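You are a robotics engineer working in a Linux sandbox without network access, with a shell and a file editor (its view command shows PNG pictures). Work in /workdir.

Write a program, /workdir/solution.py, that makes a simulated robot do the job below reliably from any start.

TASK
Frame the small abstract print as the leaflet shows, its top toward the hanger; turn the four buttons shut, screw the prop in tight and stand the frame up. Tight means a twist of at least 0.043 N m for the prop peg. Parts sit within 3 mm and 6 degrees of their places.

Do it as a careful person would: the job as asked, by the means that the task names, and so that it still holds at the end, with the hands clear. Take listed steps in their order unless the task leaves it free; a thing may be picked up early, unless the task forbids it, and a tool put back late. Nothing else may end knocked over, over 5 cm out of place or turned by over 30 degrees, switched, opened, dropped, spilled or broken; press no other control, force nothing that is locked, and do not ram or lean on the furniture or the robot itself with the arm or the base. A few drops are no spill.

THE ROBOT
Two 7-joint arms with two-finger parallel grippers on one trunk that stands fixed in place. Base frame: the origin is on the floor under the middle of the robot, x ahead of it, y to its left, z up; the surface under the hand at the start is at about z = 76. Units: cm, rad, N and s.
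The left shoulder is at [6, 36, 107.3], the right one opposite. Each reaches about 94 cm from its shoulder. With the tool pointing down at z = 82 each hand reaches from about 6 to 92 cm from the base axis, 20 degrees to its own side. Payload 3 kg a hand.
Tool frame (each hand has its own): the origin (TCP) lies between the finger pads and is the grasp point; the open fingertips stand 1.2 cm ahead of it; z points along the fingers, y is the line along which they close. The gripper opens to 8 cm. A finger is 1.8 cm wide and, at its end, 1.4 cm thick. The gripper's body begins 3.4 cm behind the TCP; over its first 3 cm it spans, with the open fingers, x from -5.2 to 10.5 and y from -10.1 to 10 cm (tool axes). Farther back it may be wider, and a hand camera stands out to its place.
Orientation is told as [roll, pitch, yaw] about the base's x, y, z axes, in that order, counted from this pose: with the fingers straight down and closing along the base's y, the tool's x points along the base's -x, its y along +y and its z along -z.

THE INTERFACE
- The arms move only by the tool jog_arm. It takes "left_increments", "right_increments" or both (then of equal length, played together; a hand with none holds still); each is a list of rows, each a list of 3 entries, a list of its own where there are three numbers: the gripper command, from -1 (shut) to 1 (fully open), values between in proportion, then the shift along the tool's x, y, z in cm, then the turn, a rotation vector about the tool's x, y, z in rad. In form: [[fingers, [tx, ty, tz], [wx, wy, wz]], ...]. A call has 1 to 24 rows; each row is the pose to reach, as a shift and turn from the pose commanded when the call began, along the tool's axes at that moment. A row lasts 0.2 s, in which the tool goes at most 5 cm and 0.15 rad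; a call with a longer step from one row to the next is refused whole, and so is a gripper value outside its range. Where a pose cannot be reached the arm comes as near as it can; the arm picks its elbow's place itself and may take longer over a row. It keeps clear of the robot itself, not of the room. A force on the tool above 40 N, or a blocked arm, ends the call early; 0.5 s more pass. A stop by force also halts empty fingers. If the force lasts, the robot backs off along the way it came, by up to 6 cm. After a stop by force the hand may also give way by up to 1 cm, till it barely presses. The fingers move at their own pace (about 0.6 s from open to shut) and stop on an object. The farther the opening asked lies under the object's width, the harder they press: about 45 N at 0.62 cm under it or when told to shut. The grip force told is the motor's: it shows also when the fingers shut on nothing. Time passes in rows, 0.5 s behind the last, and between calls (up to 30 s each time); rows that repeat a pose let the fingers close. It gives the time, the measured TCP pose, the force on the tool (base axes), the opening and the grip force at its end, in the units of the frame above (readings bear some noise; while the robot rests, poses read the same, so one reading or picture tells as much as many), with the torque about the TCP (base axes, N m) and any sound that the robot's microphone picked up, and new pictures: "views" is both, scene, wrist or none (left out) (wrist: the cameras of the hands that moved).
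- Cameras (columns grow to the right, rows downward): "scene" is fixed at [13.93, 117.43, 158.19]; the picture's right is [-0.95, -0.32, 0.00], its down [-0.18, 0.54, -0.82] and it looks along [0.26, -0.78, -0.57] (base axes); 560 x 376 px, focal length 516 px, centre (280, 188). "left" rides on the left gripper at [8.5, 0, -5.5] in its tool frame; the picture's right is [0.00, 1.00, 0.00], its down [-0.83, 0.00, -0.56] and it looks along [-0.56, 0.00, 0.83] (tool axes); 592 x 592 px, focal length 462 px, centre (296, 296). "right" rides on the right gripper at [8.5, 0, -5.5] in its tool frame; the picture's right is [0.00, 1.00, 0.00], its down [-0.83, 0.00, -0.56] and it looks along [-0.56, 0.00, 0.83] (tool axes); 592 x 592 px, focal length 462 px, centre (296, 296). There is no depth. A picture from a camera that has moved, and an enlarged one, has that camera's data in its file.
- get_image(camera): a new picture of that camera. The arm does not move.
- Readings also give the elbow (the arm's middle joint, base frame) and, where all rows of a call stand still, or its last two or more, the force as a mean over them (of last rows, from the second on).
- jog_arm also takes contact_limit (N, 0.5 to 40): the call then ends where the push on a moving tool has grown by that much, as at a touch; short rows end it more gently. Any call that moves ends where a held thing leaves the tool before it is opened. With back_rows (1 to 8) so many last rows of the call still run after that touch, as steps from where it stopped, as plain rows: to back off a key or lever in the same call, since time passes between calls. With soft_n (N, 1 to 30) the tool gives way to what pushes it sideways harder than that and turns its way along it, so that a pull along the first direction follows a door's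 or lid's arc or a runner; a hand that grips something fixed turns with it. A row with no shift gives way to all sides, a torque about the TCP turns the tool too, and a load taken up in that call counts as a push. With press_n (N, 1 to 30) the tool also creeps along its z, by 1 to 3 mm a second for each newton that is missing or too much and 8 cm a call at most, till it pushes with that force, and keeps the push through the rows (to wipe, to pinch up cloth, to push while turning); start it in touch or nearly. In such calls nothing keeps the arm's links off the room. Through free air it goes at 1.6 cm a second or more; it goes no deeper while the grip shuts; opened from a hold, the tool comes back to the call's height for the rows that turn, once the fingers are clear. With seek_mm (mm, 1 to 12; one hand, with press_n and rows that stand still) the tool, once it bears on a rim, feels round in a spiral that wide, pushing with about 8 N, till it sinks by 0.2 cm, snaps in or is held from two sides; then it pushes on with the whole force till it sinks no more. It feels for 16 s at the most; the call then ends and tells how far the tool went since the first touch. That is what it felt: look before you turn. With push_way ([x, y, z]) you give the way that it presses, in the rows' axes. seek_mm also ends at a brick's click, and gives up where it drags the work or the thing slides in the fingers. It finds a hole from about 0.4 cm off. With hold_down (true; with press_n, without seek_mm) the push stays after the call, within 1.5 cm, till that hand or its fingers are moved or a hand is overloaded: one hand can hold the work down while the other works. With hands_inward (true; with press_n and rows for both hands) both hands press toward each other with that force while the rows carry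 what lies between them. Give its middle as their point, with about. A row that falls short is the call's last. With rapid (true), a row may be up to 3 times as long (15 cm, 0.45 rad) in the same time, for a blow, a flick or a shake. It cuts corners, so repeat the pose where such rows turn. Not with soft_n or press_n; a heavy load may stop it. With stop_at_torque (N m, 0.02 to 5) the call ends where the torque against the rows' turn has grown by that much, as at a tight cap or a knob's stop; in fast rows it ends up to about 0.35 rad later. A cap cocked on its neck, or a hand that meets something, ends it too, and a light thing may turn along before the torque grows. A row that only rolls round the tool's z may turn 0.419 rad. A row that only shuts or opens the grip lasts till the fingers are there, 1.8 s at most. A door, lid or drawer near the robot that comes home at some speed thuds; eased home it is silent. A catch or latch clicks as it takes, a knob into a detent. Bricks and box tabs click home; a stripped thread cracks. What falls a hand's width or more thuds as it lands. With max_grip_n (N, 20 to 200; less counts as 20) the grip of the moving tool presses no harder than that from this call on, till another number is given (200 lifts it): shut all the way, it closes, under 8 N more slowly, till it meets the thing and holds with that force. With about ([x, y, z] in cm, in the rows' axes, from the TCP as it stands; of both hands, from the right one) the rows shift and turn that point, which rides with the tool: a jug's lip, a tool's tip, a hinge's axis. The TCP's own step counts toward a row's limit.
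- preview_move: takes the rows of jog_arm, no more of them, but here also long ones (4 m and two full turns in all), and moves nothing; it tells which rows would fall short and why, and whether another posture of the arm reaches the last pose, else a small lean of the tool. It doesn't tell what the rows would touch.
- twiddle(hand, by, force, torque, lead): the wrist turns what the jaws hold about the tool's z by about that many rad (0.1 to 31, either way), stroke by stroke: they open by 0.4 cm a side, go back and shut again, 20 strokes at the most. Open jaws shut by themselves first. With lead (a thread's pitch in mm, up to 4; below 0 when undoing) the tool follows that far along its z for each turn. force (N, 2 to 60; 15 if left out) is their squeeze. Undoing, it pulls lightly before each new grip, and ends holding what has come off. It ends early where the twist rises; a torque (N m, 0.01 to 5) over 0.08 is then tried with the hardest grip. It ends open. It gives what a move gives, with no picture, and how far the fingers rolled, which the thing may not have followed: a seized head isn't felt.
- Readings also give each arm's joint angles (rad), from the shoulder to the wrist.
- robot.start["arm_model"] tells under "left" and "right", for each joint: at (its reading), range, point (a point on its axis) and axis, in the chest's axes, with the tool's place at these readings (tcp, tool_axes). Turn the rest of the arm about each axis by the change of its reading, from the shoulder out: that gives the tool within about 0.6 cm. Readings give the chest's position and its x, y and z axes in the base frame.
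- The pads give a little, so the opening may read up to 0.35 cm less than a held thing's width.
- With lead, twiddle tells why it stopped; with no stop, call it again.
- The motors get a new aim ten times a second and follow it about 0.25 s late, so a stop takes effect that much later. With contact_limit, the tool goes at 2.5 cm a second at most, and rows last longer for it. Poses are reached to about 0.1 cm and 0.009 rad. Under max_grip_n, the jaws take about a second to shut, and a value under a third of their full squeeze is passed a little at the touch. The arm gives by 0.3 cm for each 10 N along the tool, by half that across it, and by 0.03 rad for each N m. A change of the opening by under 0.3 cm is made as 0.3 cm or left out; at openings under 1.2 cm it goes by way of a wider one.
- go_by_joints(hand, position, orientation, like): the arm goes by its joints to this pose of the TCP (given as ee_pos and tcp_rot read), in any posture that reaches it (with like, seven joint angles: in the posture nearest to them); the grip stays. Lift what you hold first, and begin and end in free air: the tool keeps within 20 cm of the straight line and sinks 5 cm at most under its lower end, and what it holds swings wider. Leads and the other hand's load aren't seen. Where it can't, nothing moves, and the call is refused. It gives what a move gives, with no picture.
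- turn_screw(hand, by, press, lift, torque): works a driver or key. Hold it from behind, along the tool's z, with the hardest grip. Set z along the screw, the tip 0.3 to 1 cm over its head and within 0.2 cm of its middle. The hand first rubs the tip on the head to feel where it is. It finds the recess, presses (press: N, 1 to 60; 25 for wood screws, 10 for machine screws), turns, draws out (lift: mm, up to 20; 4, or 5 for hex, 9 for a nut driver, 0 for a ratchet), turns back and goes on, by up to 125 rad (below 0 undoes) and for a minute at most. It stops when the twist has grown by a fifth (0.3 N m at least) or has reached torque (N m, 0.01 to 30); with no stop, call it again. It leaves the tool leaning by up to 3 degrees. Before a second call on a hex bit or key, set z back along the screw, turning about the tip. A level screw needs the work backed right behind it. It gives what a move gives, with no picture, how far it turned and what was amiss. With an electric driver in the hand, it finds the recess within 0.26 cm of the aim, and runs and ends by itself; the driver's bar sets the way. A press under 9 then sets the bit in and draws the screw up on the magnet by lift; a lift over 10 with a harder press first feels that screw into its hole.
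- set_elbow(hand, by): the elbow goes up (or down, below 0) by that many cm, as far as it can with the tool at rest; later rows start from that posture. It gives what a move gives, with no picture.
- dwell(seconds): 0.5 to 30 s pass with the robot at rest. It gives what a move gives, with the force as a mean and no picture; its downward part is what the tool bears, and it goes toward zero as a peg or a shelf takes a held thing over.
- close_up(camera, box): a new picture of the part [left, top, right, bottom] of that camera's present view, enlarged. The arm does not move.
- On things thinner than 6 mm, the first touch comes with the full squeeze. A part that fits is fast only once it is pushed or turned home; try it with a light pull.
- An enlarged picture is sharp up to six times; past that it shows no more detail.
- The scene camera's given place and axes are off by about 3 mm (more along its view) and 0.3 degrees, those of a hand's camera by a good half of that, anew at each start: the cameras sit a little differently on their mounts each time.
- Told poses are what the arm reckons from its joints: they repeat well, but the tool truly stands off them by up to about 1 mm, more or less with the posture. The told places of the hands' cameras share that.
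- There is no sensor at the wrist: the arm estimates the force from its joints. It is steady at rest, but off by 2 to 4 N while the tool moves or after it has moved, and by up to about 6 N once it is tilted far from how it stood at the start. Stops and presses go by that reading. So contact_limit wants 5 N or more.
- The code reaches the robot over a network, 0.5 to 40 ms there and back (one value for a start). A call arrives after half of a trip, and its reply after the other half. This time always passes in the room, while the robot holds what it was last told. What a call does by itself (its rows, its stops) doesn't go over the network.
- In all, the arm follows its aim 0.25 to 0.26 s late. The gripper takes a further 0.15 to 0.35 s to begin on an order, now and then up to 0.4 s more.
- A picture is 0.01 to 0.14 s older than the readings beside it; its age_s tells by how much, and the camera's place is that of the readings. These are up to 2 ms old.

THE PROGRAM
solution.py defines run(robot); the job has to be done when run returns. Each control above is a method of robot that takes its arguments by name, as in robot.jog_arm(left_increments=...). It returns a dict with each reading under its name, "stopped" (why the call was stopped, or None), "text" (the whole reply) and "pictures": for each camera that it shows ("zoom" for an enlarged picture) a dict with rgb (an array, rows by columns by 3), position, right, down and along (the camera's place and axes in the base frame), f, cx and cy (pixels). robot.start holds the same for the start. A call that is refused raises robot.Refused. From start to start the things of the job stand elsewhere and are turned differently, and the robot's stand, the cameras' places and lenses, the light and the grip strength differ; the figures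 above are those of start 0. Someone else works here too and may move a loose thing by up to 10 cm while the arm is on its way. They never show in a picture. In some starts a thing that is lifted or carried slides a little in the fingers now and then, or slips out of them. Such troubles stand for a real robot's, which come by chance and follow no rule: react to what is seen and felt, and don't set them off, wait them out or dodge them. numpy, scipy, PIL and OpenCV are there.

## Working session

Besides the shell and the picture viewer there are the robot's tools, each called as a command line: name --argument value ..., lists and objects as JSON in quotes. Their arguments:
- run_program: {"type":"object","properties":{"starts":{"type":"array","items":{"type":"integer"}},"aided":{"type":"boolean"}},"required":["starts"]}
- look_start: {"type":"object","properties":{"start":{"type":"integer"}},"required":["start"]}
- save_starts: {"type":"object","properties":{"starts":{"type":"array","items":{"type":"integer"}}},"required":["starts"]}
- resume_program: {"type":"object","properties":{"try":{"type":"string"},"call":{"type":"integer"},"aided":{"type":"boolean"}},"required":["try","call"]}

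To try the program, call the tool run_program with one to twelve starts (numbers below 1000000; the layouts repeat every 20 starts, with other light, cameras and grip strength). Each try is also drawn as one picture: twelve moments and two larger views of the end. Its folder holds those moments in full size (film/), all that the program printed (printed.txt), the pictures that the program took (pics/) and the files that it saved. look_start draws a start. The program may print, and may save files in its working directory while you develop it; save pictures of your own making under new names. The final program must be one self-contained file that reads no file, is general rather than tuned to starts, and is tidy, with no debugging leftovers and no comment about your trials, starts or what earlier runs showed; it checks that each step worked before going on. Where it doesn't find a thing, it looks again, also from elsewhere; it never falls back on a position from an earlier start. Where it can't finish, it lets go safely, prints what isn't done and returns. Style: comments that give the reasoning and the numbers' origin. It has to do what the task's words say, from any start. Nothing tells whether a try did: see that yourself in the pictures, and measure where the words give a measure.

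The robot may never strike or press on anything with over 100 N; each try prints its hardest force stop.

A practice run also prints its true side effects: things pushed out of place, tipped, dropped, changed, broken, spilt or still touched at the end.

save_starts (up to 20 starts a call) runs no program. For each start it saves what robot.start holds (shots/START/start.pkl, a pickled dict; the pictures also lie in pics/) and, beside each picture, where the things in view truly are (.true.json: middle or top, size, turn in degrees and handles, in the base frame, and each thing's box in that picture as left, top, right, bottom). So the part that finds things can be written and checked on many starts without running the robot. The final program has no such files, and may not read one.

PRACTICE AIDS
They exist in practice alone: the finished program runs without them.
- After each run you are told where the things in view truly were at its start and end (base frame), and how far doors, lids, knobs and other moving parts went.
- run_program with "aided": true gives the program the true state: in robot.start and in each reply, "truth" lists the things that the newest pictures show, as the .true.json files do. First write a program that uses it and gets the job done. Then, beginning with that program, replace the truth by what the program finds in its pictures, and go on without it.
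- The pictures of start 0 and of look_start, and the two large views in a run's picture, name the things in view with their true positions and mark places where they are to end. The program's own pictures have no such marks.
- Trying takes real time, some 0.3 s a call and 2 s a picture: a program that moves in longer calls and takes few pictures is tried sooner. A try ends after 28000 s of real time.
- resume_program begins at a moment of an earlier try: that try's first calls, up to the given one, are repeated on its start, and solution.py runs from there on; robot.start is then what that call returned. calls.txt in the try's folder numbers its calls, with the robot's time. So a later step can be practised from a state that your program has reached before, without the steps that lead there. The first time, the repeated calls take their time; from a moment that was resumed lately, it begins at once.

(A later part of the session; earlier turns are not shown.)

run_program --starts '[152,153,157,163,169,170]'

```text
start 152: the program ran to its end; ended at 742 s after 377 calls; force stops 0; side effects: none; picture: runs/096_start152/film.png
truly, at the start (base frame, cm): small photo frame middle [37.4, 17.0, 77.1], turned 89.0 degrees; small pane middle [32.2, 51.1, 78.7], turned -90.0 degrees; window mount middle [32.1, 35.1, 78.7], turned -90.0 degrees; small abstract print middle [31.0, -4.3, 78.7], turned -92.0 degrees; small backing board middle [30.4, -20.3, 79.2], turned 88.0 degrees; prop peg middle [43.5, -12.8, 80.7], turned -92.0 degrees; spray bottle trigger middle [47.4, 58.6, 98.5], turned to -0.0 degrees (shut 0.0, open 20.0); spray bottle middle [48.0, 55.0, 89.5], turned -80.0 degrees; lower left turn button middle [43.3, 9.7, 78.6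], turned to 0.0 degrees (shut 0.0, open 180.0); print board middle [33.2, -12.4, 77.6], turned -92.0 degrees; upper left turn button middle [32.8, 9.8, 78.6], turned to 0.0 degrees (shut 0.0, open 180.0); dry-wipe marker middle [52.6, 44.6, 76.9], turned -108.0 degrees; tumbler middle [63.0, 46.0, 80.6], turned -90.0 degrees; marker cap middle [57.5, 43.0, 76.9], turned -108.0 degrees; checked cloth middle [54.9, -23.2, 76.6], its own corners [[61.4, -27.8, 76.5], [63.1, -30.6, 76.3], [63.7, -30.0, 76.1], [55.2, -22.1, 77.0]], 26% lying open; pane board middle [32.1, 43.1, 77.3], turned -90.0 degrees
truly, at the end (base frame, cm): small photo frame middle [45.4, 13.8, 86.3], turned 90.0 degrees; small pane middle [45.3, 13.9, 86.2], turned -90.0 degrees; window mount middle [45.6, 13.9, 86.1], turned -90.0 degrees; small abstract print middle [45.9, 13.9, 86.0], turned -90.0 degrees; small backing board middle [46.7, 13.9, 85.9], turned 90.0 degrees; prop peg middle [48.4, 13.9, 77.7], turned -85.0 degrees; spray bottle trigger middle [47.4, 58.6, 98.5], turned to -0.0 degrees (shut 0.0, open 20.0); spray bottle middle [48.0, 55.0, 89.5], turned -80.0 degrees; pane board middle [32.1, 43.1, 77.3], turned -90.0 degrees; upper right turn button middle [48.5, 20.1, 91.0], turned to 91.1 degrees (shut 0.0, open 180.0); dry-wipe marker middle [52.6, 44.6, 76.9], turned -108.0 degrees
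truly, parts that move: spray bottle trigger turns from 0 (shut) to 20 (open) degrees: -0 at the start, -0 to -0 on the way, -0 at the end; lower left turn button turns from 0 (shut) to 180 (open) degrees: 0 at the start, 0 to 90.7 on the way, 90.7 at the end; upper left turn button turns from 0 (shut) to 180 (open) degrees: 0 at the start, 0 to 90.9 on the way, 90.9 at the end; lower right turn button turns from 0 (shut) to 180 (open) degrees: 0 at the start, 0 to 92.2 on the way, 92.2 at the end; upper right turn button turns from 0 (shut) to 180 (open) degrees: 0 at the start, 0 to 91.1 on the way, 91.1 at the end; left table drawer slides from 0 (shut) to 340 (open) mm: 0 at the start, 0 to 0 on the way, 0 at the end; right table drawer slides from 0 (shut) to 340 (open) mm: 0 at the start, 0 to 0 on the way, 0 at the end
The print is framed and the frame stands.

start 153: the program ran to its end; ended at 757 s after 388 calls; force stops 0; side effects: none; picture: runs/096_start153/film.png
truly, at the start (base frame, cm): small photo frame middle [35.8, 12.1, 77.1], turned 75.0 degrees; small pane middle [32.1, 48.4, 78.7], turned -91.0 degrees; window mount middle [32.0, 32.4, 78.7], turned -91.0 degrees; small abstract print middle [31.6, -12.6, 78.7], turned -90.0 degrees; small backing board middle [31.5, -28.6, 79.2], turned 90.0 degrees; prop peg middle [44.4, -20.7, 80.7], turned -90.0 degrees; spray bottle middle [48.0, 50.0, 89.5], turned -80.0 degrees; rust abstract print middle [66.1, -13.0, 76.1], its own corners [[51.7, -1.9, 76.1], [50.7, -22.9, 76.1], [80.4, -24.2, 76.1], [81.4, -3.2, 76.1]], 100% lying open; kitten print middle [65.9, -13.1, 76.1], its own corners [[51.6, -1.9, 76.1], [50.5, -22.9, 76.1], [80.1, -24.4, 76.1], [81.2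, -3.4, 76.1]], 100% lying open; sand abstract print middle [65.7, -13.3, 76.0], its own corners [[51.5, -1.9, 76.0], [50.2, -22.9, 76.0], [79.9, -24.6, 76.0], [81.1, -3.7, 76.0]], 100% lying open; mountain picture frame middle [91.8, -12.7, 91.9], turned 90.0 degrees; mountain frame pane middle [91.8, -12.7, 91.8], turned 90.0 degrees; mountain photo middle [91.9, -12.7, 91.7], its own corners [[89.6, -2.2, 77.1], [89.6, -23.2, 77.1], [94.2, -23.2, 106.4], [94.2, -2.2, 106.4]], 17% lying open; dry-wipe marker middle [52.6, 39.6, 76.9], turned -108.0 degrees; checked cloth middle [54.9, -28.2, 76.6], its own corners [[61.4, -32.8, 76.5], [63.1, -35.6, 76.3], [63.7, -35.0, 76.1], [55.2, -27.1, 77.0]], 26% lying open; pane board middle [32.1, 40.4, 77.3], turned -91.0 degrees
truly, at the end (base frame, cm): small photo frame middle [46.4, 8.6, 86.3], turned 90.0 degrees; small pane middle [46.3, 8.7, 86.2], turned -90.0 degrees; window mount middle [46.6, 8.7, 86.1], turned -90.0 degrees; small abstract print middle [46.9, 8.7, 86.0], turned -90.0 degrees; small backing board middle [47.7, 8.6, 85.9], turned 90.0 degrees; prop peg middle [49.3, 8.7, 77.7], turned -85.0 degrees; spray bottle middle [48.0, 50.0, 89.5], turned -80.0 degrees; pane board middle [32.1, 40.4, 77.3], turned -91.0 degrees; dry-wipe marker middle [52.6, 39.6, 76.9], turned -108.0 degrees
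truly, parts that move: lower right turn button turns from 0 (shut) to 180 (open) degrees: 0 at the start, 0 to 91.9 on the way, 91.9 at the end; upper right turn button turns from 0 (shut) to 180 (open) degrees: 0 at the start, 0 to 91.6 on the way, 91.6 at the end; left table drawer slides from 0 (shut) to 340 (open) mm: 0 at the start, 0 to 0 on the way, 0 at the end; upper left turn button turns from 0 (shut) to 180 (open) degrees: 0 at the start, 0 to 90.5 on the way, 90.4 at the end; lower left turn button turns from 0 (shut) to 180 (open) degrees: 0 at the start, 0 to 90 on the way, 90 at the end; right table drawer slides from 0 (shut) to 340 (open) mm: 0 at the start, 0 to 0 on the way, 0 at the end
The print is framed and the frame stands.

start 157: the program ran to its end; ended at 730 s after 368 calls; force stops 0; side effects: none; picture: runs/096_start157/film.png
truly, at the start (base frame, cm): small photo frame middle [31.9, 1.5, 77.1], turned -87.0 degrees; small pane middle [30.7, 35.1, 78.7], turned -91.0 degrees; window mount middle [30.5, 19.1, 78.7], turned -91.0 degrees; small abstract print middle [31.9, -16.0, 78.7], turned -92.0 degrees; small backing board middle [31.4, -31.9, 79.2], turned 88.0 degrees; prop peg middle [44.3, -24.2, 80.7], turned -92.0 degrees; checked cloth middle [54.9, -38.2, 76.6], its own corners [[61.4, -42.8, 76.5], [63.1, -45.6, 76.3], [63.6, -45.0, 76.1], [55.2, -37.1, 77.0]], 26% lying open; sand abstract print middle [65.6, -23.3, 76.0], its own corners [[51.4, -11.9, 76.0], [50.2, -32.9, 76.0], [79.8, -34.7, 76.0], [81.1, -13.7, 76.0]], 100% lying open; kitten print middle [65.8, -23.2, 76.1], its own corners [[51.6, -11.9, 76.1], [50.5, -32.9, 76.1], [80.1, -34.4, 76.1], [81.2, -13.5, 76.1]], 100%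 lying open; rust abstract print middle [66.1, -23.1, 76.1], its own corners [[51.7, -11.9, 76.1], [50.7, -32.9, 76.1], [80.4, -34.2, 76.1], [81.4, -13.2, 76.1]], 100% lying open; print board middle [34.2, -24.0, 77.6], turned -92.0 degrees; upper left turn button middle [36.1, 8.9, 78.6], turned to 0.0 degrees (shut 0.0, open 180.0); upper right turn button middle [38.7, -5.4, 78.6], turned to 0.0 degrees (shut 0.0, open 180.0); spray bottle middle [48.0, 40.0, 89.5], turned -80.0 degrees; framing leaflet middle [69.1, 6.3, 88.4], turned -88.0 degrees; dry-wipe marker middle [52.6, 29.6, 76.9], turned -108.0 degrees
truly, at the end (base frame, cm): small photo frame middle [46.5, -1.0, 86.3], turned 90.0 degrees; small pane middle [46.5, -0.9, 86.2], turned -90.0 degrees; window mount middle [46.8, -0.9, 86.1], turned -90.0 degrees; small abstract print middle [47.1, -0.9, 86.0], turned -90.0 degrees; small backing board middle [47.9, -0.9, 85.9], turned 90.0 degrees; prop peg middle [49.5, -0.9, 77.7], turned -86.0 degrees; spray bottle trigger middle [47.4, 43.6, 98.5], turned to -0.0 degrees (shut 0.0, open 20.0); spray bottle middle [48.0, 40.0, 89.5], turned -80.0 degrees
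truly, parts that move: upper left turn button turns from 0 (shut) to 180 (open) degrees: 0 at the start, 0 to 90.9 on the way, 90.8 at the end; upper right turn button turns from 0 (shut) to 180 (open) degrees: 0 at the start, 0 to 92.5 on the way, 92.5 at the end; lower left turn button turns from 0 (shut) to 180 (open) degrees: 0 at the start, 0 to 88.6 on the way, 88.6 at the end; lower right turn button turns from 0 (shut) to 180 (open) degrees: 0 at the start, 0 to 93 on the way, 93 at the end; left table drawer slides from 0 (shut) to 340 (open) mm: 0 at the start, 0 to 0 on the way, 0 at the end; right table drawer slides from 0 (shut) to 340 (open) mm: 0 at the start, 0 to 0 on the way, 0 at the end; spray bottle trigger turns from 0 (shut) to 20 (open) degrees: -0 at the start, -0 to -0 on the way, -0 at the end
The print is framed and the frame stands.

start 163: the program ran to its end; ended at 789 s after 391 calls; force stops 0; side effects: none; picture: runs/096_start163/film.png
truly, at the start (base frame, cm): small photo frame middle [65.6, 4.6, 77.1], turned 91.0 degrees; small pane middle [57.3, 38.8, 78.7], turned -92.0 degrees; window mount middle [56.7, 22.8, 78.7], turned -92.0 degrees; small abstract print middle [57.2, -18.0, 78.7], turned -90.0 degrees; small backing board middle [57.3, -34.0, 79.2], turned 90.0 degrees; prop peg middle [69.9, -26.0, 80.7], turned -90.0 degrees; upper right turn button middle [58.9, 11.6, 78.6], turned to 0.0 degrees (shut 0.0, open 180.0); print board middle [59.7, -25.9, 77.6], turned -90.0 degrees; pane board middle [57.0, 30.8, 77.3], turned -92.0 degrees; upper left turn button middle [61.2, -2.7, 78.6], turned to 0.0 degrees (shut 0.0, open 180.0); lower right turn button middle [69.4, 11.9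, 78.6], turned to 0.0 degrees (shut 0.0, open 180.0); spray bottle trigger middle [72.4, 48.6, 98.5], turned to -0.0 degrees (shut 0.0, open 20.0); lower left turn button middle [71.7, -2.5, 78.6], turned to 0.0 degrees (shut 0.0, open 180.0); spray bottle middle [73.0, 45.0, 89.5], turned -80.0 degrees
truly, at the end (base frame, cm): small photo frame middle [71.9, 1.6, 86.3], turned 90.0 degrees; small pane middle [71.8, 1.6, 86.2], turned -90.0 degrees; window mount middle [72.1, 1.7, 86.1], turned -90.0 degrees; small abstract print middle [72.4, 1.7, 86.0], turned -90.0 degrees; small backing board middle [73.2, 1.7, 86.0], turned 90.0 degrees; prop peg middle [74.8, 1.7, 77.7], turned -84.0 degrees; spray bottle trigger middle [72.4, 48.6, 98.5], turned to -0.0 degrees (shut 0.0, open 20.0)
truly, parts that move: upper right turn button turns from 0 (shut) to 180 (open) degrees: 0 at the start, 0 to 91.1 on the way, 91.1 at the end; upper left turn button turns from 0 (shut) to 180 (open) degrees: 0 at the start, 0 to 90.6 on the way, 90.6 at the end; lower right turn button turns from 0 (shut) to 180 (open) degrees: 0 at the start, 0 to 91.8 on the way, 91.8 at the end; spray bottle trigger turns from 0 (shut) to 20 (open) degrees: -0 at the start, -0 to -0 on the way, -0 at the end; lower left turn button turns from 0 (shut) to 180 (open) degrees: 0 at the start, 0 to 90.6 on the way, 90.6 at the end; left table drawer slides from 0 (shut) to 340 (open) mm: 0 at the start, 0 to 0 on the way, 0 at the end; right table drawer slides from 0 (shut) to 340 (open) mm: 0 at the start, 0 to 0 on the way, 0 at the end
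The print is framed and the frame stands.

start 169: the program ran to its end; ended at 754 s after 366 calls; force stops 0; side effects: none; picture: runs/096_start169/film.png
truly, at the start (base frame, cm): small photo frame middle [74.2, 5.7, 77.1], turned 87.0 degrees; small pane middle [66.0, 40.4, 78.7], turned -85.0 degrees; window mount middle [67.4, 24.5, 78.7], turned -85.0 degrees; small abstract print middle [66.4, -13.5, 78.7], turned -87.0 degrees; small backing board middle [67.4, -29.4, 79.2], turned 93.0 degrees; prop peg middle [79.6, -20.9, 80.7], turned -87.0 degrees; pane board middle [66.7, 32.4, 77.3], turned -85.0 degrees; upper right turn button middle [68.0, 13.2, 78.6], turned to 0.0 degrees (shut 0.0, open 180.0); print board middle [69.4, -21.3, 77.6], turned -87.0 degrees; upper left turn button middle [69.3, -1.3, 78.6], turned to 0.0 degrees (shut 0.0, open 180.0); spray bottle trigger middle [82.4, 48.6, 98.5], turned to -0.0 degrees (shut 0.0, open 20.0); lower right turn button middle [78.5, 12.7, 78.6], turned to 0.0 degrees (shut 0.0, open 180.0); spray bottle middle [83.0, 45.0, 89.5], turned -80.0 degrees; lower left turn button middle [79.8, -1.8, 78.6], turned to 0.0 degrees (shut 0.0, open 180.0); dry-wipe marker middle [87.6, 34.6, 76.9], turned -108.0 degrees; left table drawer middle [74.7, 19.0, 67.1], slid to 0.0 (shut 0.0, open 34.0)
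truly, at the end (base frame, cm): small photo frame middle [75.3, 5.1, 86.3], turned 90.0 degrees; small pane middle [75.3, 5.2, 86.2], turned -90.0 degrees; window mount middle [75.6, 5.2, 86.1], turned -90.0 degrees; small abstract print middle [75.8, 5.2, 86.0], turned -90.0 degrees; small backing board middle [76.7, 5.1, 86.0], turned 90.0 degrees; prop peg middle [78.3, 5.1, 77.7], turned -87.0 degrees
truly, parts that move: upper right turn button turns from 0 (shut) to 180 (open) degrees: 0 at the start, 0 to 92 on the way, 92 at the end; upper left turn button turns from 0 (shut) to 180 (open) degrees: 0 at the start, 0 to 91.1 on the way, 91.1 at the end; spray bottle trigger turns from 0 (shut) to 20 (open) degrees: -0 at the start, -0 to -0 on the way, -0 at the end; lower right turn button turns from 0 (shut) to 180 (open) degrees: 0 at the start, 0 to 92 on the way, 92 at the end; lower left turn button turns from 0 (shut) to 180 (open) degrees: 0 at the start, 0 to 89.2 on the way, 89.2 at the end; left table drawer slides from 0 (shut) to 340 (open) mm: 0 at the start, 0 to 0 on the way, 0 at the end; right table drawer slides from 0 (shut) to 340 (open) mm: 0 at the start, 0 to 0 on the way, 0 at the end
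The print is framed and the frame stands.

start 170: the program ran to its end; ended at 774 s after 377 calls; force stops 0; side effects: none; picture: runs/096_start170/film.png
truly, at the start (base frame, cm): small photo frame middle [59.8, 1.5, 77.1], turned 92.0 degrees; small pane middle [52.7, 38.2, 78.7], turned -90.0 degrees; window mount middle [52.8, 22.2, 78.7], turned -90.0 degrees; small abstract print middle [51.1, -19.2, 78.7], turned -89.0 degrees; small backing board middle [51.4, -35.2, 79.2], turned 91.0 degrees; prop peg middle [63.9, -26.8, 80.7], turned -89.0 degrees; spray bottle trigger middle [67.4, 43.6, 98.5], turned to -0.0 degrees (shut 0.0, open 20.0); lower right turn button middle [63.6, 8.8, 78.6], turned to 0.0 degrees (shut 0.0, open 180.0); upper right turn button middle [53.1, 8.5, 78.6], turned to 0.0 degrees (shut 0.0, open 180.0); spray bottle middle [68.0, 40.0, 89.5], turned -80.0 degrees; pane board middle [52.7, 30.2, 77.3], turned -90.0 degrees; dry-wipe marker middle [72.6, 29.6, 76.9], turned -108.0 degrees; print board middle [53.7, -27.1, 77.6], turned -89.0 degrees; marker cap middle [77.5, 28.0, 76.9], turned -108.0 degrees; lower left turn button middle [66.0, -5.6, 78.6], turned to 0.0 degrees (shut 0.0, open 180.0); upper left turn button middle [55.5, -5.9, 78.6], turned to 0.0 degrees (shut 0.0, open 180.0)
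truly, at the end (base frame, cm): small photo frame middle [65.9, 0.4, 86.3], turned 89.0 degrees; small abstract print middle [66.4, 0.5, 86.0], turned -91.0 degrees; small backing board middle [67.2, 0.4, 85.9], turned 89.0 degrees; prop peg middle [68.8, 0.4, 77.7], turned -87.0 degrees; spray bottle trigger middle [67.4, 43.6, 98.5], turned to -0.0 degrees (shut 0.0, open 20.0)
truly, parts that move: spray bottle trigger turns from 0 (shut) to 20 (open) degrees: -0 at the start, -0 to -0 on the way, -0 at the end; lower right turn button turns from 0 (shut) to 180 (open) degrees: 0 at the start, 0 to 92.8 on the way, 92.8 at the end; upper right turn button turns from 0 (shut) to 180 (open) degrees: 0 at the start, 0 to 90.7 on the way, 90.7 at the end; lower left turn button turns from 0 (shut) to 180 (open) degrees: 0 at the start, 0 to 88.5 on the way, 88.5 at the end; upper left turn button turns from 0 (shut) to 180 (open) degrees: 0 at the start, 0 to 90.1 on the way, 90.1 at the end; left table drawer slides from 0 (shut) to 340 (open) mm: 0 at the start, 0 to 0 on the way, 0 at the end; right table drawer slides from 0 (shut) to 340 (open) mm: 0 at the start, 0 to 0 on the way, 0 at the end
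The print is framed and the frame stands.
```

```bash
cd /workdir; md5sum solution.py; cp solution.py dev/final_0a013c5f.py; cp -r src dev/src_ctx13b; sed -n 1047p solution.py; ls runs/096_start170 runs/096_start170/film
```

```text
0a013c5f53e239bb415d2896bd69546b  solution.py
            start, end = (tool_down(self.frame([side * x, side * (REBATE[1] + 1.4 + out), TIP + 0.15]), self.frame.yaw) for out in (2, 0))
runs/096_start170:
calls.txt
film
film.png
pics
printed.txt
solution.py

runs/096_start170/film:
00_0s.png
01_27s.png
02_66s.png
03_94s.png
04_136s.png
05_172s.png
06_240s.png
07_300s.png
08_417s.png
09_521s.png
10_732s.png
11_774s.png
```

View /workdir/runs/096_start170/film.png

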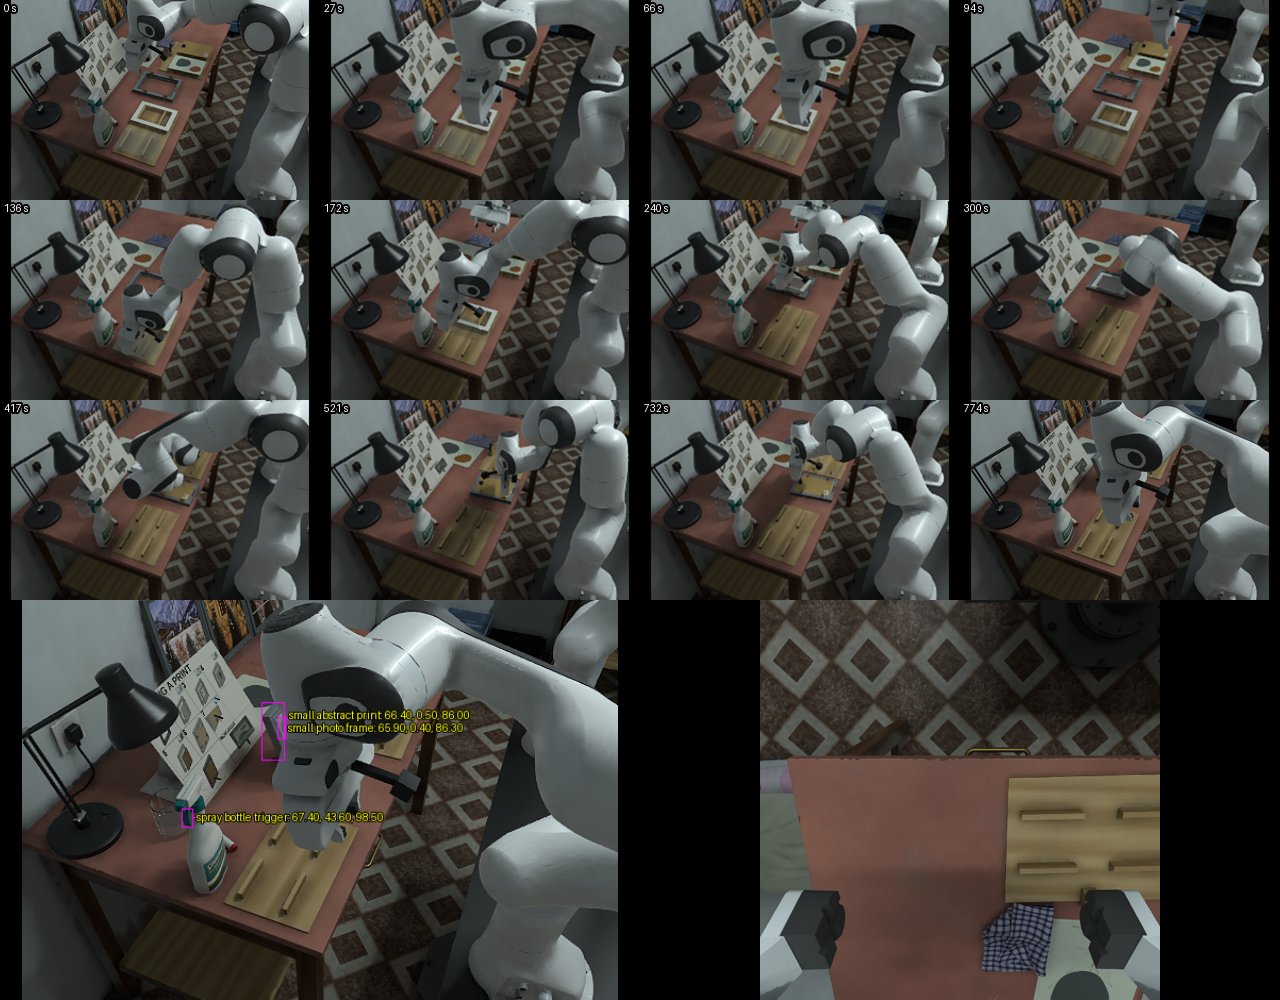

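run_program --starts '[160,161,162,164,165,166,167]'

```text
start 160: the program ran to its end; ended at 769 s after 380 calls; force stops 1, the hardest at 40 N; side effects: none; picture: runs/097_start160/film.png
truly, at the start (base frame, cm): small photo frame middle [51.3, 15.6, 77.1], turned 83.0 degrees; small pane middle [48.0, 50.0, 78.7], turned -90.0 degrees; window mount middle [48.0, 34.0, 78.7], turned -90.0 degrees; small abstract print middle [45.9, -6.7, 78.7], turned -89.0 degrees; small backing board middle [46.1, -22.7, 79.2], turned 91.0 degrees; prop peg middle [58.8, -14.5, 80.7], turned -89.0 degrees; spray bottle trigger middle [62.4, 58.6, 98.5], turned to -0.0 degrees (shut 0.0, open 20.0); checked cloth middle [69.9, -23.2, 76.6], its own corners [[76.4, -27.8, 76.5], [78.1, -30.6, 76.3], [78.6, -30.0, 76.1], [70.2, -22.1, 77.0]], 26% lying open; spray bottle middle [63.0, 55.0, 89.5], turned -80.0 degrees; print board middle [48.5, -14.7, 77.6], turned -89.0 degrees; sand abstract print middle [80.6, -8.3, 76.0], its own corners [[66.5, 3.1, 76.0], [65.2, -17.9, 76.0], [94.8, -19.7, 76.0], [96.1, 1.3, 76.0]], 100% lying open; kitten print middle [80.9, -8.2, 76.1], its own corners [[66.6, 3.1, 76.1], [65.5, -17.9, 76.1], [95.1, -19.4, 76.1], [96.2, 1.5, 76.1]], 100% lying open; rust abstract print middle [81.1, -8.1, 76.1], its own corners [[66.7, 3.1, 76.1], [65.7, -17.9, 76.1], [95.4, -19.2, 76.1], [96.4, 1.8, 76.1]], 100% lying open; lower left turn button middle [56.4, 7.7, 78.6], turned to 0.0 degrees (shut 0.0, open 180.0); pane board middle [48.0, 42.0, 77.3], turned -90.0 degrees; dry-wipe marker middle [67.6, 44.6, 76.9], turned -108.0 degrees
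truly, at the end (base frame, cm): small photo frame middle [60.2, 12.1, 86.3], turned 90.0 degrees; small pane middle [60.2, 12.2, 86.2], turned -90.0 degrees; window mount middle [60.5, 12.2, 86.1], turned -90.0 degrees; small abstract print middle [60.8, 12.2, 86.0], turned -90.0 degrees; small backing board middle [61.6, 12.1, 85.9], turned 90.0 degrees; prop peg middle [63.2, 12.1, 77.7], turned -86.0 degrees; spray bottle middle [63.0, 55.0, 89.5], turned -80.0 degrees; pane board middle [48.0, 42.0, 77.3], turned -90.0 degrees
truly, parts that move: spray bottle trigger turns from 0 (shut) to 20 (open) degrees: -0 at the start, -0 to -0 on the way, -0 at the end; lower left turn button turns from 0 (shut) to 180 (open) degrees: 0 at the start, 0 to 87 on the way, 87 at the end; upper right turn button turns from 0 (shut) to 180 (open) degrees: 0 at the start, 0 to 90.9 on the way, 90.9 at the end; lower right turn button turns from 0 (shut) to 180 (open) degrees: 0 at the start, 0 to 92.4 on the way, 92.4 at the end; upper left turn button turns from 0 (shut) to 180 (open) degrees: 0 at the start, 0 to 89.6 on the way, 89.6 at the end; left table drawer slides from 0 (shut) to 340 (open) mm: 0 at the start, 0 to 0 on the way, 0 at the end; right table drawer slides from 0 (shut) to 340 (open) mm: 0 at the start, 0 to 0 on the way, 0 at the end
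The print is framed and the frame stands.

start 161: the program ran to its end; ended at 731 s after 361 calls; force stops 0; side effects: none; picture: runs/097_start161/film.png
truly, at the start (base frame, cm): small photo frame middle [43.1, 6.0, 77.1], turned 80.0 degrees; small pane middle [36.3, 40.7, 78.7], turned -88.0 degrees; window mount middle [36.9, 24.7, 78.7], turned -88.0 degrees; small abstract print middle [37.0, -13.8, 78.8], turned -89.0 degrees; small backing board middle [37.3, -29.8, 79.3], turned 91.0 degrees; prop peg middle [49.8, -21.6, 80.8], turned -89.0 degrees; spray bottle trigger middle [52.4, 48.6, 98.5], turned to -0.0 degrees (shut 0.0, open 20.0); print board middle [39.7, -21.7, 77.6], turned -89.0 degrees; lower left turn button middle [47.8, -2.2, 78.6], turned to 0.0 degrees (shut 0.0, open 180.0); checked cloth middle [59.8, -33.3, 76.6], its own corners [[66.5, -37.8, 76.5], [68.1, -40.7, 76.3], [68.7, -40.0, 76.1], [60.2, -32.2, 76.9]], 26% lying open; spray bottle middle [53.0, 45.0, 89.5], turned -80.0 degrees; lower right turn button middle [48.3, 12.4, 78.6], turned to 0.0 degrees (shut 0.0, open 180.0); framing leaflet middle [74.8, 11.2, 88.4], turned -87.0 degrees; upper left turn button middle [37.4, -0.3, 78.6], turned to 0.0 degrees (shut 0.0, open 180.0); marker cap middle [62.5, 33.0, 76.9], turned -108.0 degrees; dry-wipe marker middle [57.6, 34.6, 76.9], turned -108.0 degrees
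truly, at the end (base frame, cm): small photo frame middle [51.2, 4.2, 86.3], turned 90.0 degrees; small abstract print middle [51.7, 4.3, 86.1], turned -90.0 degrees; small backing board middle [52.5, 4.3, 85.9], turned 90.0 degrees; prop peg middle [54.2, 4.2, 77.7], turned -90.0 degrees; spray bottle trigger middle [52.4, 48.6, 98.5], turned to -0.0 degrees (shut 0.0, open 20.0); spray bottle middle [53.0, 45.0, 89.5], turned -80.0 degrees; pane board middle [36.6, 32.7, 77.3], turned -88.0 degrees
truly, parts that move: spray bottle trigger turns from 0 (shut) to 20 (open) degrees: -0 at the start, -0 to -0 on the way, -0 at the end; lower left turn button turns from 0 (shut) to 180 (open) degrees: 0 at the start, 0 to 91.9 on the way, 91.9 at the end; lower right turn button turns from 0 (shut) to 180 (open) degrees: 0 at the start, 0 to 91.6 on the way, 91.6 at the end; upper left turn button turns from 0 (shut) to 180 (open) degrees: 0 at the start, 0 to 90.9 on the way, 90.9 at the end; upper right turn button turns from 0 (shut) to 180 (open) degrees: 0 at the start, 0 to 91.8 on the way, 91.8 at the end; left table drawer slides from 0 (shut) to 340 (open) mm: 0 at the start, 0 to 0 on the way, 0 at the end
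The print is framed and the frame stands.

start 162: the program ran to its end; ended at 792 s after 395 calls; force stops 1, the hardest at 40 N; side effects: none; picture: runs/097_start162/film.png
truly, at the start (base frame, cm): small photo frame middle [61.2, 18.2, 77.1], turned 89.0 degrees; small pane middle [50.4, 51.7, 78.7], turned -89.0 degrees; window mount middle [50.8, 35.7, 78.7], turned -89.0 degrees; small abstract print middle [52.3, -4.7, 78.7], turned -95.0 degrees; small backing board middle [50.9, -20.7, 79.2], turned 85.0 degrees; prop peg middle [64.3, -13.7, 80.7], turned -95.0 degrees; pane board middle [50.6, 43.7, 77.3], turned -89.0 degrees; upper right turn button middle [54.7, 25.4, 78.6], turned to 0.0 degrees (shut 0.0, open 180.0); spray bottle trigger middle [67.4, 58.6, 98.5], turned to -0.0 degrees (shut 0.0, open 20.0); spray bottle middle [68.0, 55.0, 89.5], turned -80.0 degrees; lower right turn button middle [65.2, 25.3, 78.6], turned to 0.0 degrees (shut 0.0, open 180.0); print board middle [54.1, -12.9, 77.6], turned -95.0 degrees; checked cloth middle [74.9, -23.2, 76.6], its own corners [[81.4, -27.8, 76.5], [83.1, -30.6, 76.3], [83.7, -30.0, 76.1], [75.2, -22.1, 77.0]], 26% lying open; dry-wipe marker middle [72.6, 44.6, 76.9], turned -108.0 degrees; sand abstract print middle [85.7, -8.3, 76.0], its own corners [[71.5, 3.1, 76.0], [70.2, -17.9, 76.0], [99.9, -19.6, 76.0], [101.1, 1.3, 76.0]], 100% lying open; kitten print middle [85.9, -8.1, 76.1], its own corners [[71.6, 3.1, 76.1], [70.5, -17.9, 76.1], [100.1, -19.4, 76.1], [101.2, 1.6, 76.1]], 100% lying open
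truly, at the end (base frame, cm): small photo frame middle [66.7, 15.1, 86.3], turned 90.0 degrees; small pane middle [66.7, 15.2, 86.2], turned -90.0 degrees; window mount middle [67.0, 15.2, 86.1], turned -90.0 degrees; small abstract print middle [67.2, 15.2, 86.0], turned -90.0 degrees; small backing board middle [68.1, 15.2, 85.9], turned 90.0 degrees; prop peg middle [69.7, 15.1, 77.7], turned -82.0 degrees; spray bottle trigger middle [67.4, 58.6, 98.5], turned to -0.0 degrees (shut 0.0, open 20.0); pane board middle [50.6, 43.7, 77.3], turned -89.0 degrees
truly, parts that move: upper right turn button turns from 0 (shut) to 180 (open) degrees: 0 at the start, 0 to 91.8 on the way, 91.8 at the end; spray bottle trigger turns from 0 (shut) to 20 (open) degrees: -0 at the start, -0 to -0 on the way, -0 at the end; lower right turn button turns from 0 (shut) to 180 (open) degrees: 0 at the start, 0 to 92.7 on the way, 92.7 at the end; left table drawer slides from 0 (shut) to 340 (open) mm: 0 at the start, 0 to 0 on the way, 0 at the end; upper left turn button turns from 0 (shut) to 180 (open) degrees: 0 at the start, 0 to 90.4 on the way, 90.4 at the end; lower left turn button turns from 0 (shut) to 180 (open) degrees: 0 at the start, 0 to 88.9 on the way, 88.9 at the end; right table drawer slides from 0 (shut) to 340 (open) mm: 0 at the start, 0 to 0 on the way, 0 at the end
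The print is framed and the frame stands.

start 164: the program ran to its end; ended at 768 s after 382 calls; force stops 0; side effects: none; picture: runs/097_start164/film.png
truly, at the start (base frame, cm): small photo frame middle [38.6, 1.2, 77.1], turned -89.0 degrees; small pane middle [37.7, 37.0, 78.7], turned -89.0 degrees; window mount middle [37.9, 21.0, 78.7], turned -89.0 degrees; small abstract print middle [37.3, -18.6, 78.8], turned -89.0 degrees; small backing board middle [37.7, -34.5, 79.3], turned 92.0 degrees; prop peg middle [50.1, -26.2, 80.8], turned -88.0 degrees; spray bottle trigger middle [52.4, 43.6, 98.5], turned to -0.0 degrees (shut 0.0, open 20.0); print board middle [40.0, -26.5, 77.7], turned -89.0 degrees; upper left turn button middle [43.0, 8.4, 78.6], turned to 0.0 degrees (shut 0.0, open 180.0); spray bottle middle [53.0, 40.0, 89.5], turned -80.0 degrees; pane board middle [37.8, 29.0, 77.3], turned -89.0 degrees; lower left turn button middle [32.5, 8.3, 78.6], turned to 0.0 degrees (shut 0.0, open 180.0); dry-wipe marker middle [57.6, 29.6, 76.9], turned -108.0 degrees; checked cloth middle [59.8, -38.2, 76.6], its own corners [[66.4, -42.8, 76.5], [68.1, -45.6, 76.3], [68.6, -45.0, 76.1], [60.2, -37.1, 77.0]], 26% lying open; marker cap middle [62.5, 28.0, 76.9], turned -108.0 degrees; lower right turn button middle [34.7, -6.0, 78.6], turned to 0.0 degrees (shut 0.0, open 180.0)
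truly, at the end (base frame, cm): small photo frame middle [51.6, 0.1, 86.3], turned 90.0 degrees; small abstract print middle [52.2, 0.2, 86.0], turned -90.0 degrees; small backing board middle [53.0, 0.1, 85.9], turned 90.0 degrees; prop peg middle [54.6, 0.2, 77.7], turned -88.0 degrees; spray bottle trigger middle [52.4, 43.6, 98.5], turned to -0.0 degrees (shut 0.0, open 20.0); spray bottle middle [53.0, 40.0, 89.5], turned -80.0 degrees
truly, parts that move: spray bottle trigger turns from 0 (shut) to 20 (open) degrees: -0 at the start, -0 to -0 on the way, -0 at the end; upper left turn button turns from 0 (shut) to 180 (open) degrees: 0 at the start, 0 to 91.2 on the way, 91.2 at the end; lower left turn button turns from 0 (shut) to 180 (open) degrees: 0 at the start, 0 to 91.2 on the way, 91.2 at the end; lower right turn button turns from 0 (shut) to 180 (open) degrees: 0 at the start, 0 to 91.6 on the way, 91.6 at the end; upper right turn button turns from 0 (shut) to 180 (open) degrees: 0 at the start, 0 to 91.1 on the way, 91.1 at the end; left table drawer slides from 0 (shut) to 340 (open) mm: 0 at the start, 0 to 0 on the way, 0 at the end
The print is framed and the frame stands.

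start 165: the program ran to its end; ended at 767 s after 374 calls; force stops 0; side effects: none; picture: runs/097_start165/film.png
truly, at the start (base frame, cm): small photo frame middle [53.0, 20.0, 77.1], turned 90.0 degrees; small pane middle [46.1, 53.1, 78.7], turned -92.0 degrees; window mount middle [45.5, 37.1, 78.7], turned -92.0 degrees; small abstract print middle [46.3, 2.5, 78.7], turned -88.0 degrees; small backing board middle [47.0, -13.5, 79.2], turned 92.0 degrees; prop peg middle [59.3, -5.1, 80.7], turned -87.0 degrees; upper right turn button middle [46.5, 27.2, 78.6], turned to 0.0 degrees (shut 0.0, open 180.0); pane board middle [45.8, 45.1, 77.3], turned -92.0 degrees; lower right turn button middle [57.0, 27.2, 78.6], turned to 0.0 degrees (shut 0.0, open 180.0); lower left turn button middle [59.0, 12.8, 78.6], turned to 0.0 degrees (shut 0.0, open 180.0); print board middle [49.1, -5.4, 77.6], turned -88.0 degrees; upper left turn button middle [48.5, 12.8, 78.6], turned to 0.0 degrees (shut 0.0, open 180.0); spray bottle trigger middle [62.4, 63.6, 98.5], turned to -0.0 degrees (shut 0.0, open 20.0); spray bottle middle [63.0, 60.0, 89.5], turned -80.0 degrees; checked cloth middle [69.8, -18.2, 76.6], its own corners [[76.4, -22.8, 76.5], [78.1, -25.6, 76.3], [78.6, -25.0, 76.1], [70.2, -17.1, 77.0]], 26% lying open; dry-wipe marker middle [67.6, 49.6, 76.9], turned -108.0 degrees
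truly, at the end (base frame, cm): small photo frame middle [60.8, 19.9, 86.4], turned 90.0 degrees; small pane middle [60.8, 20.0, 86.3], turned -90.0 degrees; window mount middle [61.0, 20.0, 86.2], turned -90.0 degrees; small abstract print middle [61.3, 20.0, 86.1], turned -90.0 degrees; small backing board middle [62.1, 20.0, 85.9], turned 90.0 degrees; prop peg middle [63.8, 20.0, 77.7], turned -85.0 degrees; spray bottle trigger middle [62.4, 63.6, 98.5], turned to -0.0 degrees (shut 0.0, open 20.0); pane board middle [45.8, 45.1, 77.3], turned -92.0 degrees; spray bottle middle [63.0, 60.0, 89.5], turned -80.0 degrees
truly, parts that move: upper right turn button turns from 0 (shut) to 180 (open) degrees: 0 at the start, 0 to 90.9 on the way, 90.9 at the end; lower right turn button turns from 0 (shut) to 180 (open) degrees: 0 at the start, 0 to 92.3 on the way, 92.3 at the end; lower left turn button turns from 0 (shut) to 180 (open) degrees: 0 at the start, 0 to 87.6 on the way, 87.6 at the end; upper left turn button turns from 0 (shut) to 180 (open) degrees: 0 at the start, 0 to 89.5 on the way, 89.5 at the end; spray bottle trigger turns from 0 (shut) to 20 (open) degrees: -0 at the start, -0 to -0 on the way, -0 at the end; left table drawer slides from 0 (shut) to 340 (open) mm: 0 at the start, 0 to 0 on the way, 0 at the end; right table drawer slides from 0 (shut) to 340 (open) mm: 0 at the start, 0 to 0 on the way, 0 at the end
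The print is framed and the frame stands.

start 166: the program ran to its end; ended at 774 s after 380 calls; force stops 0; side effects: none; picture: runs/097_start166/film.png
truly, at the start (base frame, cm): small photo frame middle [54.9, 15.7, 77.1], turned 89.0 degrees; small pane middle [47.6, 51.9, 78.7], turned -95.0 degrees; window mount middle [46.2, 35.9, 78.7], turned -95.0 degrees; small abstract print middle [46.5, -3.6, 78.7], turned -89.0 degrees; small backing board middle [46.7, -19.6, 79.2], turned 91.0 degrees; prop peg middle [59.3, -11.4, 80.7], turned -89.0 degrees; spray bottle middle [63.0, 55.0, 89.5], turned -80.0 degrees; lower right turn button middle [59.1, 22.8, 78.6], turned to 0.0 degrees (shut 0.0, open 180.0); pane board middle [46.9, 43.9, 77.3], turned -95.0 degrees; upper right turn button middle [48.6, 23.1, 78.6], turned to 0.0 degrees (shut 0.0, open 180.0); dry-wipe marker middle [67.6, 44.6, 76.9], turned -108.0 degrees; print board middle [49.1, -11.6, 77.6], turned -89.0 degrees; marker cap middle [72.5, 43.0, 76.9], turned -108.0 degrees; lower left turn button middle [60.8, 8.4, 78.6], turned to 0.0 degrees (shut 0.0, open 180.0); checked cloth middle [69.9, -23.2, 76.6], its own corners [[76.4, -27.8, 76.5], [78.1, -30.6, 76.3], [78.6, -30.0, 76.1], [70.2, -22.1, 77.0]], 26% lying open; tumbler middle [78.0, 46.0, 80.6], turned -90.0 degrees
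truly, at the end (base frame, cm): small photo frame middle [61.0, 15.3, 86.3], turned 90.0 degrees; small pane middle [60.9, 15.4, 86.2], turned -90.0 degrees; window mount middle [61.2, 15.4, 86.1], turned -90.0 degrees; small abstract print middle [61.5, 15.4, 86.0], turned -90.0 degrees; small backing board middle [62.3, 15.3, 86.0], turned 90.0 degrees; prop peg middle [63.9, 15.3, 77.7], turned -84.0 degrees; spray bottle trigger middle [62.4, 58.6, 98.5], turned to -0.0 degrees (shut 0.0, open 20.0); spray bottle middle [63.0, 55.0, 89.5], turned -80.0 degrees; pane board middle [46.9, 43.9, 77.3], turned -95.0 degrees
truly, parts that move: lower right turn button turns from 0 (shut) to 180 (open) degrees: 0 at the start, 0 to 92.2 on the way, 92.2 at the end; upper right turn button turns from 0 (shut) to 180 (open) degrees: 0 at the start, 0 to 90.9 on the way, 90.9 at the end; lower left turn button turns from 0 (shut) to 180 (open) degrees: 0 at the start, 0 to 86.6 on the way, 86.6 at the end; left table drawer slides from 0 (shut) to 340 (open) mm: 0 at the start, 0 to 0 on the way, 0 at the end; upper left turn button turns from 0 (shut) to 180 (open) degrees: 0 at the start, 0 to 89.8 on the way, 89.7 at the end; spray bottle trigger turns from 0 (shut) to 20 (open) degrees: -0 at the start, -0 to -0 on the way, -0 at the end; right table drawer slides from 0 (shut) to 340 (open) mm: 0 at the start, 0 to 0 on the way, 0 at the end
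The print is framed and the frame stands.

start 167: the program ran to its end; ended at 784 s after 391 calls; force stops 1, the hardest at 40 N; side effects: none; picture: runs/097_start167/film.png
truly, at the start (base frame, cm): small photo frame middle [50.4, 4.3, 77.1], turned 94.0 degrees; small pane middle [47.3, 40.3, 78.7], turned -89.0 degrees; window mount middle [47.7, 24.3, 78.7], turned -89.0 degrees; small abstract print middle [46.0, -13.0, 78.7], turned -90.0 degrees; small backing board middle [46.1, -29.0, 79.2], turned 90.0 degrees; prop peg middle [58.8, -20.9, 80.7], turned -90.0 degrees; spray bottle trigger middle [62.4, 48.6, 98.5], turned to -0.0 degrees (shut 0.0, open 20.0); print board middle [48.5, -21.0, 77.6], turned -90.0 degrees; checked cloth middle [69.9, -33.2, 76.6], its own corners [[76.4, -37.8, 76.5], [78.1, -40.6, 76.3], [78.6, -40.0, 76.1], [70.2, -32.1, 77.0]], 26% lying open; pane board middle [47.5, 32.3, 77.3], turned -89.0 degrees; spray bottle middle [63.0, 45.0, 89.5], turned -80.0 degrees; upper right turn button middle [43.4, 11.0, 78.6], turned to 0.0 degrees (shut 0.0, open 180.0); lower right turn button middle [53.9, 11.8, 78.6], turned to 0.0 degrees (shut 0.0, open 180.0); lower left turn button middle [56.9, -2.4, 78.6], turned to 0.0 degrees (shut 0.0, open 180.0); sand abstract print middle [80.6, -18.3, 76.0], its own corners [[66.4, -6.9, 76.0], [65.2, -27.9, 76.0], [94.8, -29.7, 76.0], [96.1, -8.7, 76.0]], 100% lying open; kitten print middle [80.8, -18.2, 76.1], its own corners [[66.6, -6.9, 76.1], [65.5, -27.9, 76.1], [95.1, -29.4, 76.1], [96.2, -8.5, 76.1]], 100% lying open
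truly, at the end (base frame, cm): small photo frame middle [60.3, 5.2, 86.3], turned 90.0 degrees; small pane middle [60.2, 5.2, 86.2], turned -90.0 degrees; window mount middle [60.5, 5.2, 86.2], turned -90.0 degrees; small abstract print middle [60.8, 5.2, 86.1], turned -90.0 degrees; small backing board middle [61.6, 5.1, 85.9], turned 90.0 degrees; prop peg middle [63.3, 5.2, 77.7], turned -86.0 degrees; spray bottle trigger middle [62.4, 48.6, 98.5], turned to -0.0 degrees (shut 0.0, open 20.0); spray bottle middle [63.0, 45.0, 89.5], turned -80.0 degrees
truly, parts that move: spray bottle trigger turns from 0 (shut) to 20 (open) degrees: -0 at the start, -0 to -0 on the way, -0 at the end; upper right turn button turns from 0 (shut) to 180 (open) degrees: 0 at the start, 0 to 90.9 on the way, 90.9 at the end; lower right turn button turns from 0 (shut) to 180 (open) degrees: 0 at the start, 0 to 92.1 on the way, 92.1 at the end; lower left turn button turns from 0 (shut) to 180 (open) degrees: 0 at the start, 0 to 88.4 on the way, 88.4 at the end; upper left turn button turns from 0 (shut) to 180 (open) degrees: 0 at the start, 0 to 89.1 on the way, 89.1 at the end; left table drawer slides from 0 (shut) to 340 (open) mm: 0 at the start, 0 to 0 on the way, 0 at the end; right table drawer slides from 0 (shut) to 340 (open) mm: 0 at the start, 0 to 0 on the way, 0 at the end
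The print is framed and the frame stands.
```

```bash
cd /workdir; head -c 1200 runs/097_start160/calls.txt; echo; for s in 160 162 167; do echo "== $s"; grep -n -i -E "force|stop" runs/097_start$s/calls.txt | cut -c1-220 | head -30; done
```

```text
1 2.6 s jog_arm
2 3.7 s go_by_joints
3 5.1 s jog_arm
4 7.8 s jog_arm
5 8.7 s go_by_joints
6 12.0 s jog_arm
7 15.5 s jog_arm
8 16.6 s dwell
9 16.6 s get_image
10 18.5 s jog_arm
11 19.3 s go_by_joints
12 21.8 s jog_arm
13 24.9 s jog_arm
14 26.0 s dwell
15 26.0 s get_image
16 28.5 s jog_arm
17 29.2 s go_by_joints
18 30.6 s jog_arm
19 32.1 s jog_arm
20 33.2 s dwell
21 33.2 s get_image
22 35.2 s jog_arm
23 36.0 s go_by_joints
24 38.5 s jog_arm
25 42.4 s jog_arm
26 43.5 s dwell
27 43.5 s get_image
28 46.0 s jog_arm
29 47.1 s dwell
30 47.2 s get_image
31 50.4 s jog_arm
32 51.5 s dwell
33 51.5 s get_image
34 54.4 s jog_arm
35 55.5 s dwell
36 55.5 s get_image
37 58.3 s jog_arm
38 59.5 s dwell
39 59.5 s get_image
40 63.1 s jog_arm
41 65.2 s go_by_joints
42 66.6 s jog_arm
43 68.9 s jog_arm
44 70.0 s dwell
45 70.0 s get_image
46 72.3 s jog_arm
47 73.5 s dwell
48 73.5 s get_image
49 76.4 s jog_arm
50 77.5 s dwell
51 77.5 s get_image
52 80.3 s jog_arm
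53 81.4 s dwell
54 81.4 s get_image
55 84.2 s jog_arm
56 85.3 s dwell
57 85.3 s get_image
58 88.7 s jog_arm
59 89.6 s go_by_joints
60 92.9 s jog_arm
61 96.4 s jog_arm
62 97.5 s dwell
63 97.5 s get_image
64 102.0 s jog_arm
65 103.6 s jog_arm
66 104.
== 160
== 162
== 167
```

```bash
cd /workdir; cat runs/*/log.txt 2>/dev/null | grep -a -E "\] (a |the |the|[a-z])" | sed -E 's/.*\] //' | sed -E 's/[0-9.]+/N/g' | cut -c1-110 | sort | uniq -c | sort -rn | head -20; echo; grep -a -l "40 N\|above 40\|overload" runs/09*/log.txt runs/08*/log.txt 2>/dev/null | head -30
```

```text
  24779 
    321 stopped in row N (left hand): the force on the tool changed by as much as was asked; the commanded pose now li
    120 the twist at the wrist rose to the torque asked for
     76 stopped in row N (right hand): the force on the tool changed by as much as was asked; the commanded pose now l
     23 stopped in row N (left hand): the force on the tool passed its limit at N N (the readings are from after the s
     13 want [ N -N  N ]
     13 stopped in row N (left hand): the held thing left the tool; the commanded pose is now the measured one
      3 want [ N -N   N ]
      3 want [ N -N    N ]
      2 want [ N -N  N]
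      1 stopped in row N (right hand): the force on the tool passed its limit at N N (the readings are from after the 
      1 stopped (left hand): the arm was blocked; the commanded pose is now the measured one

runs/090_start12/log.txt
runs/086_start149/log.txt
```

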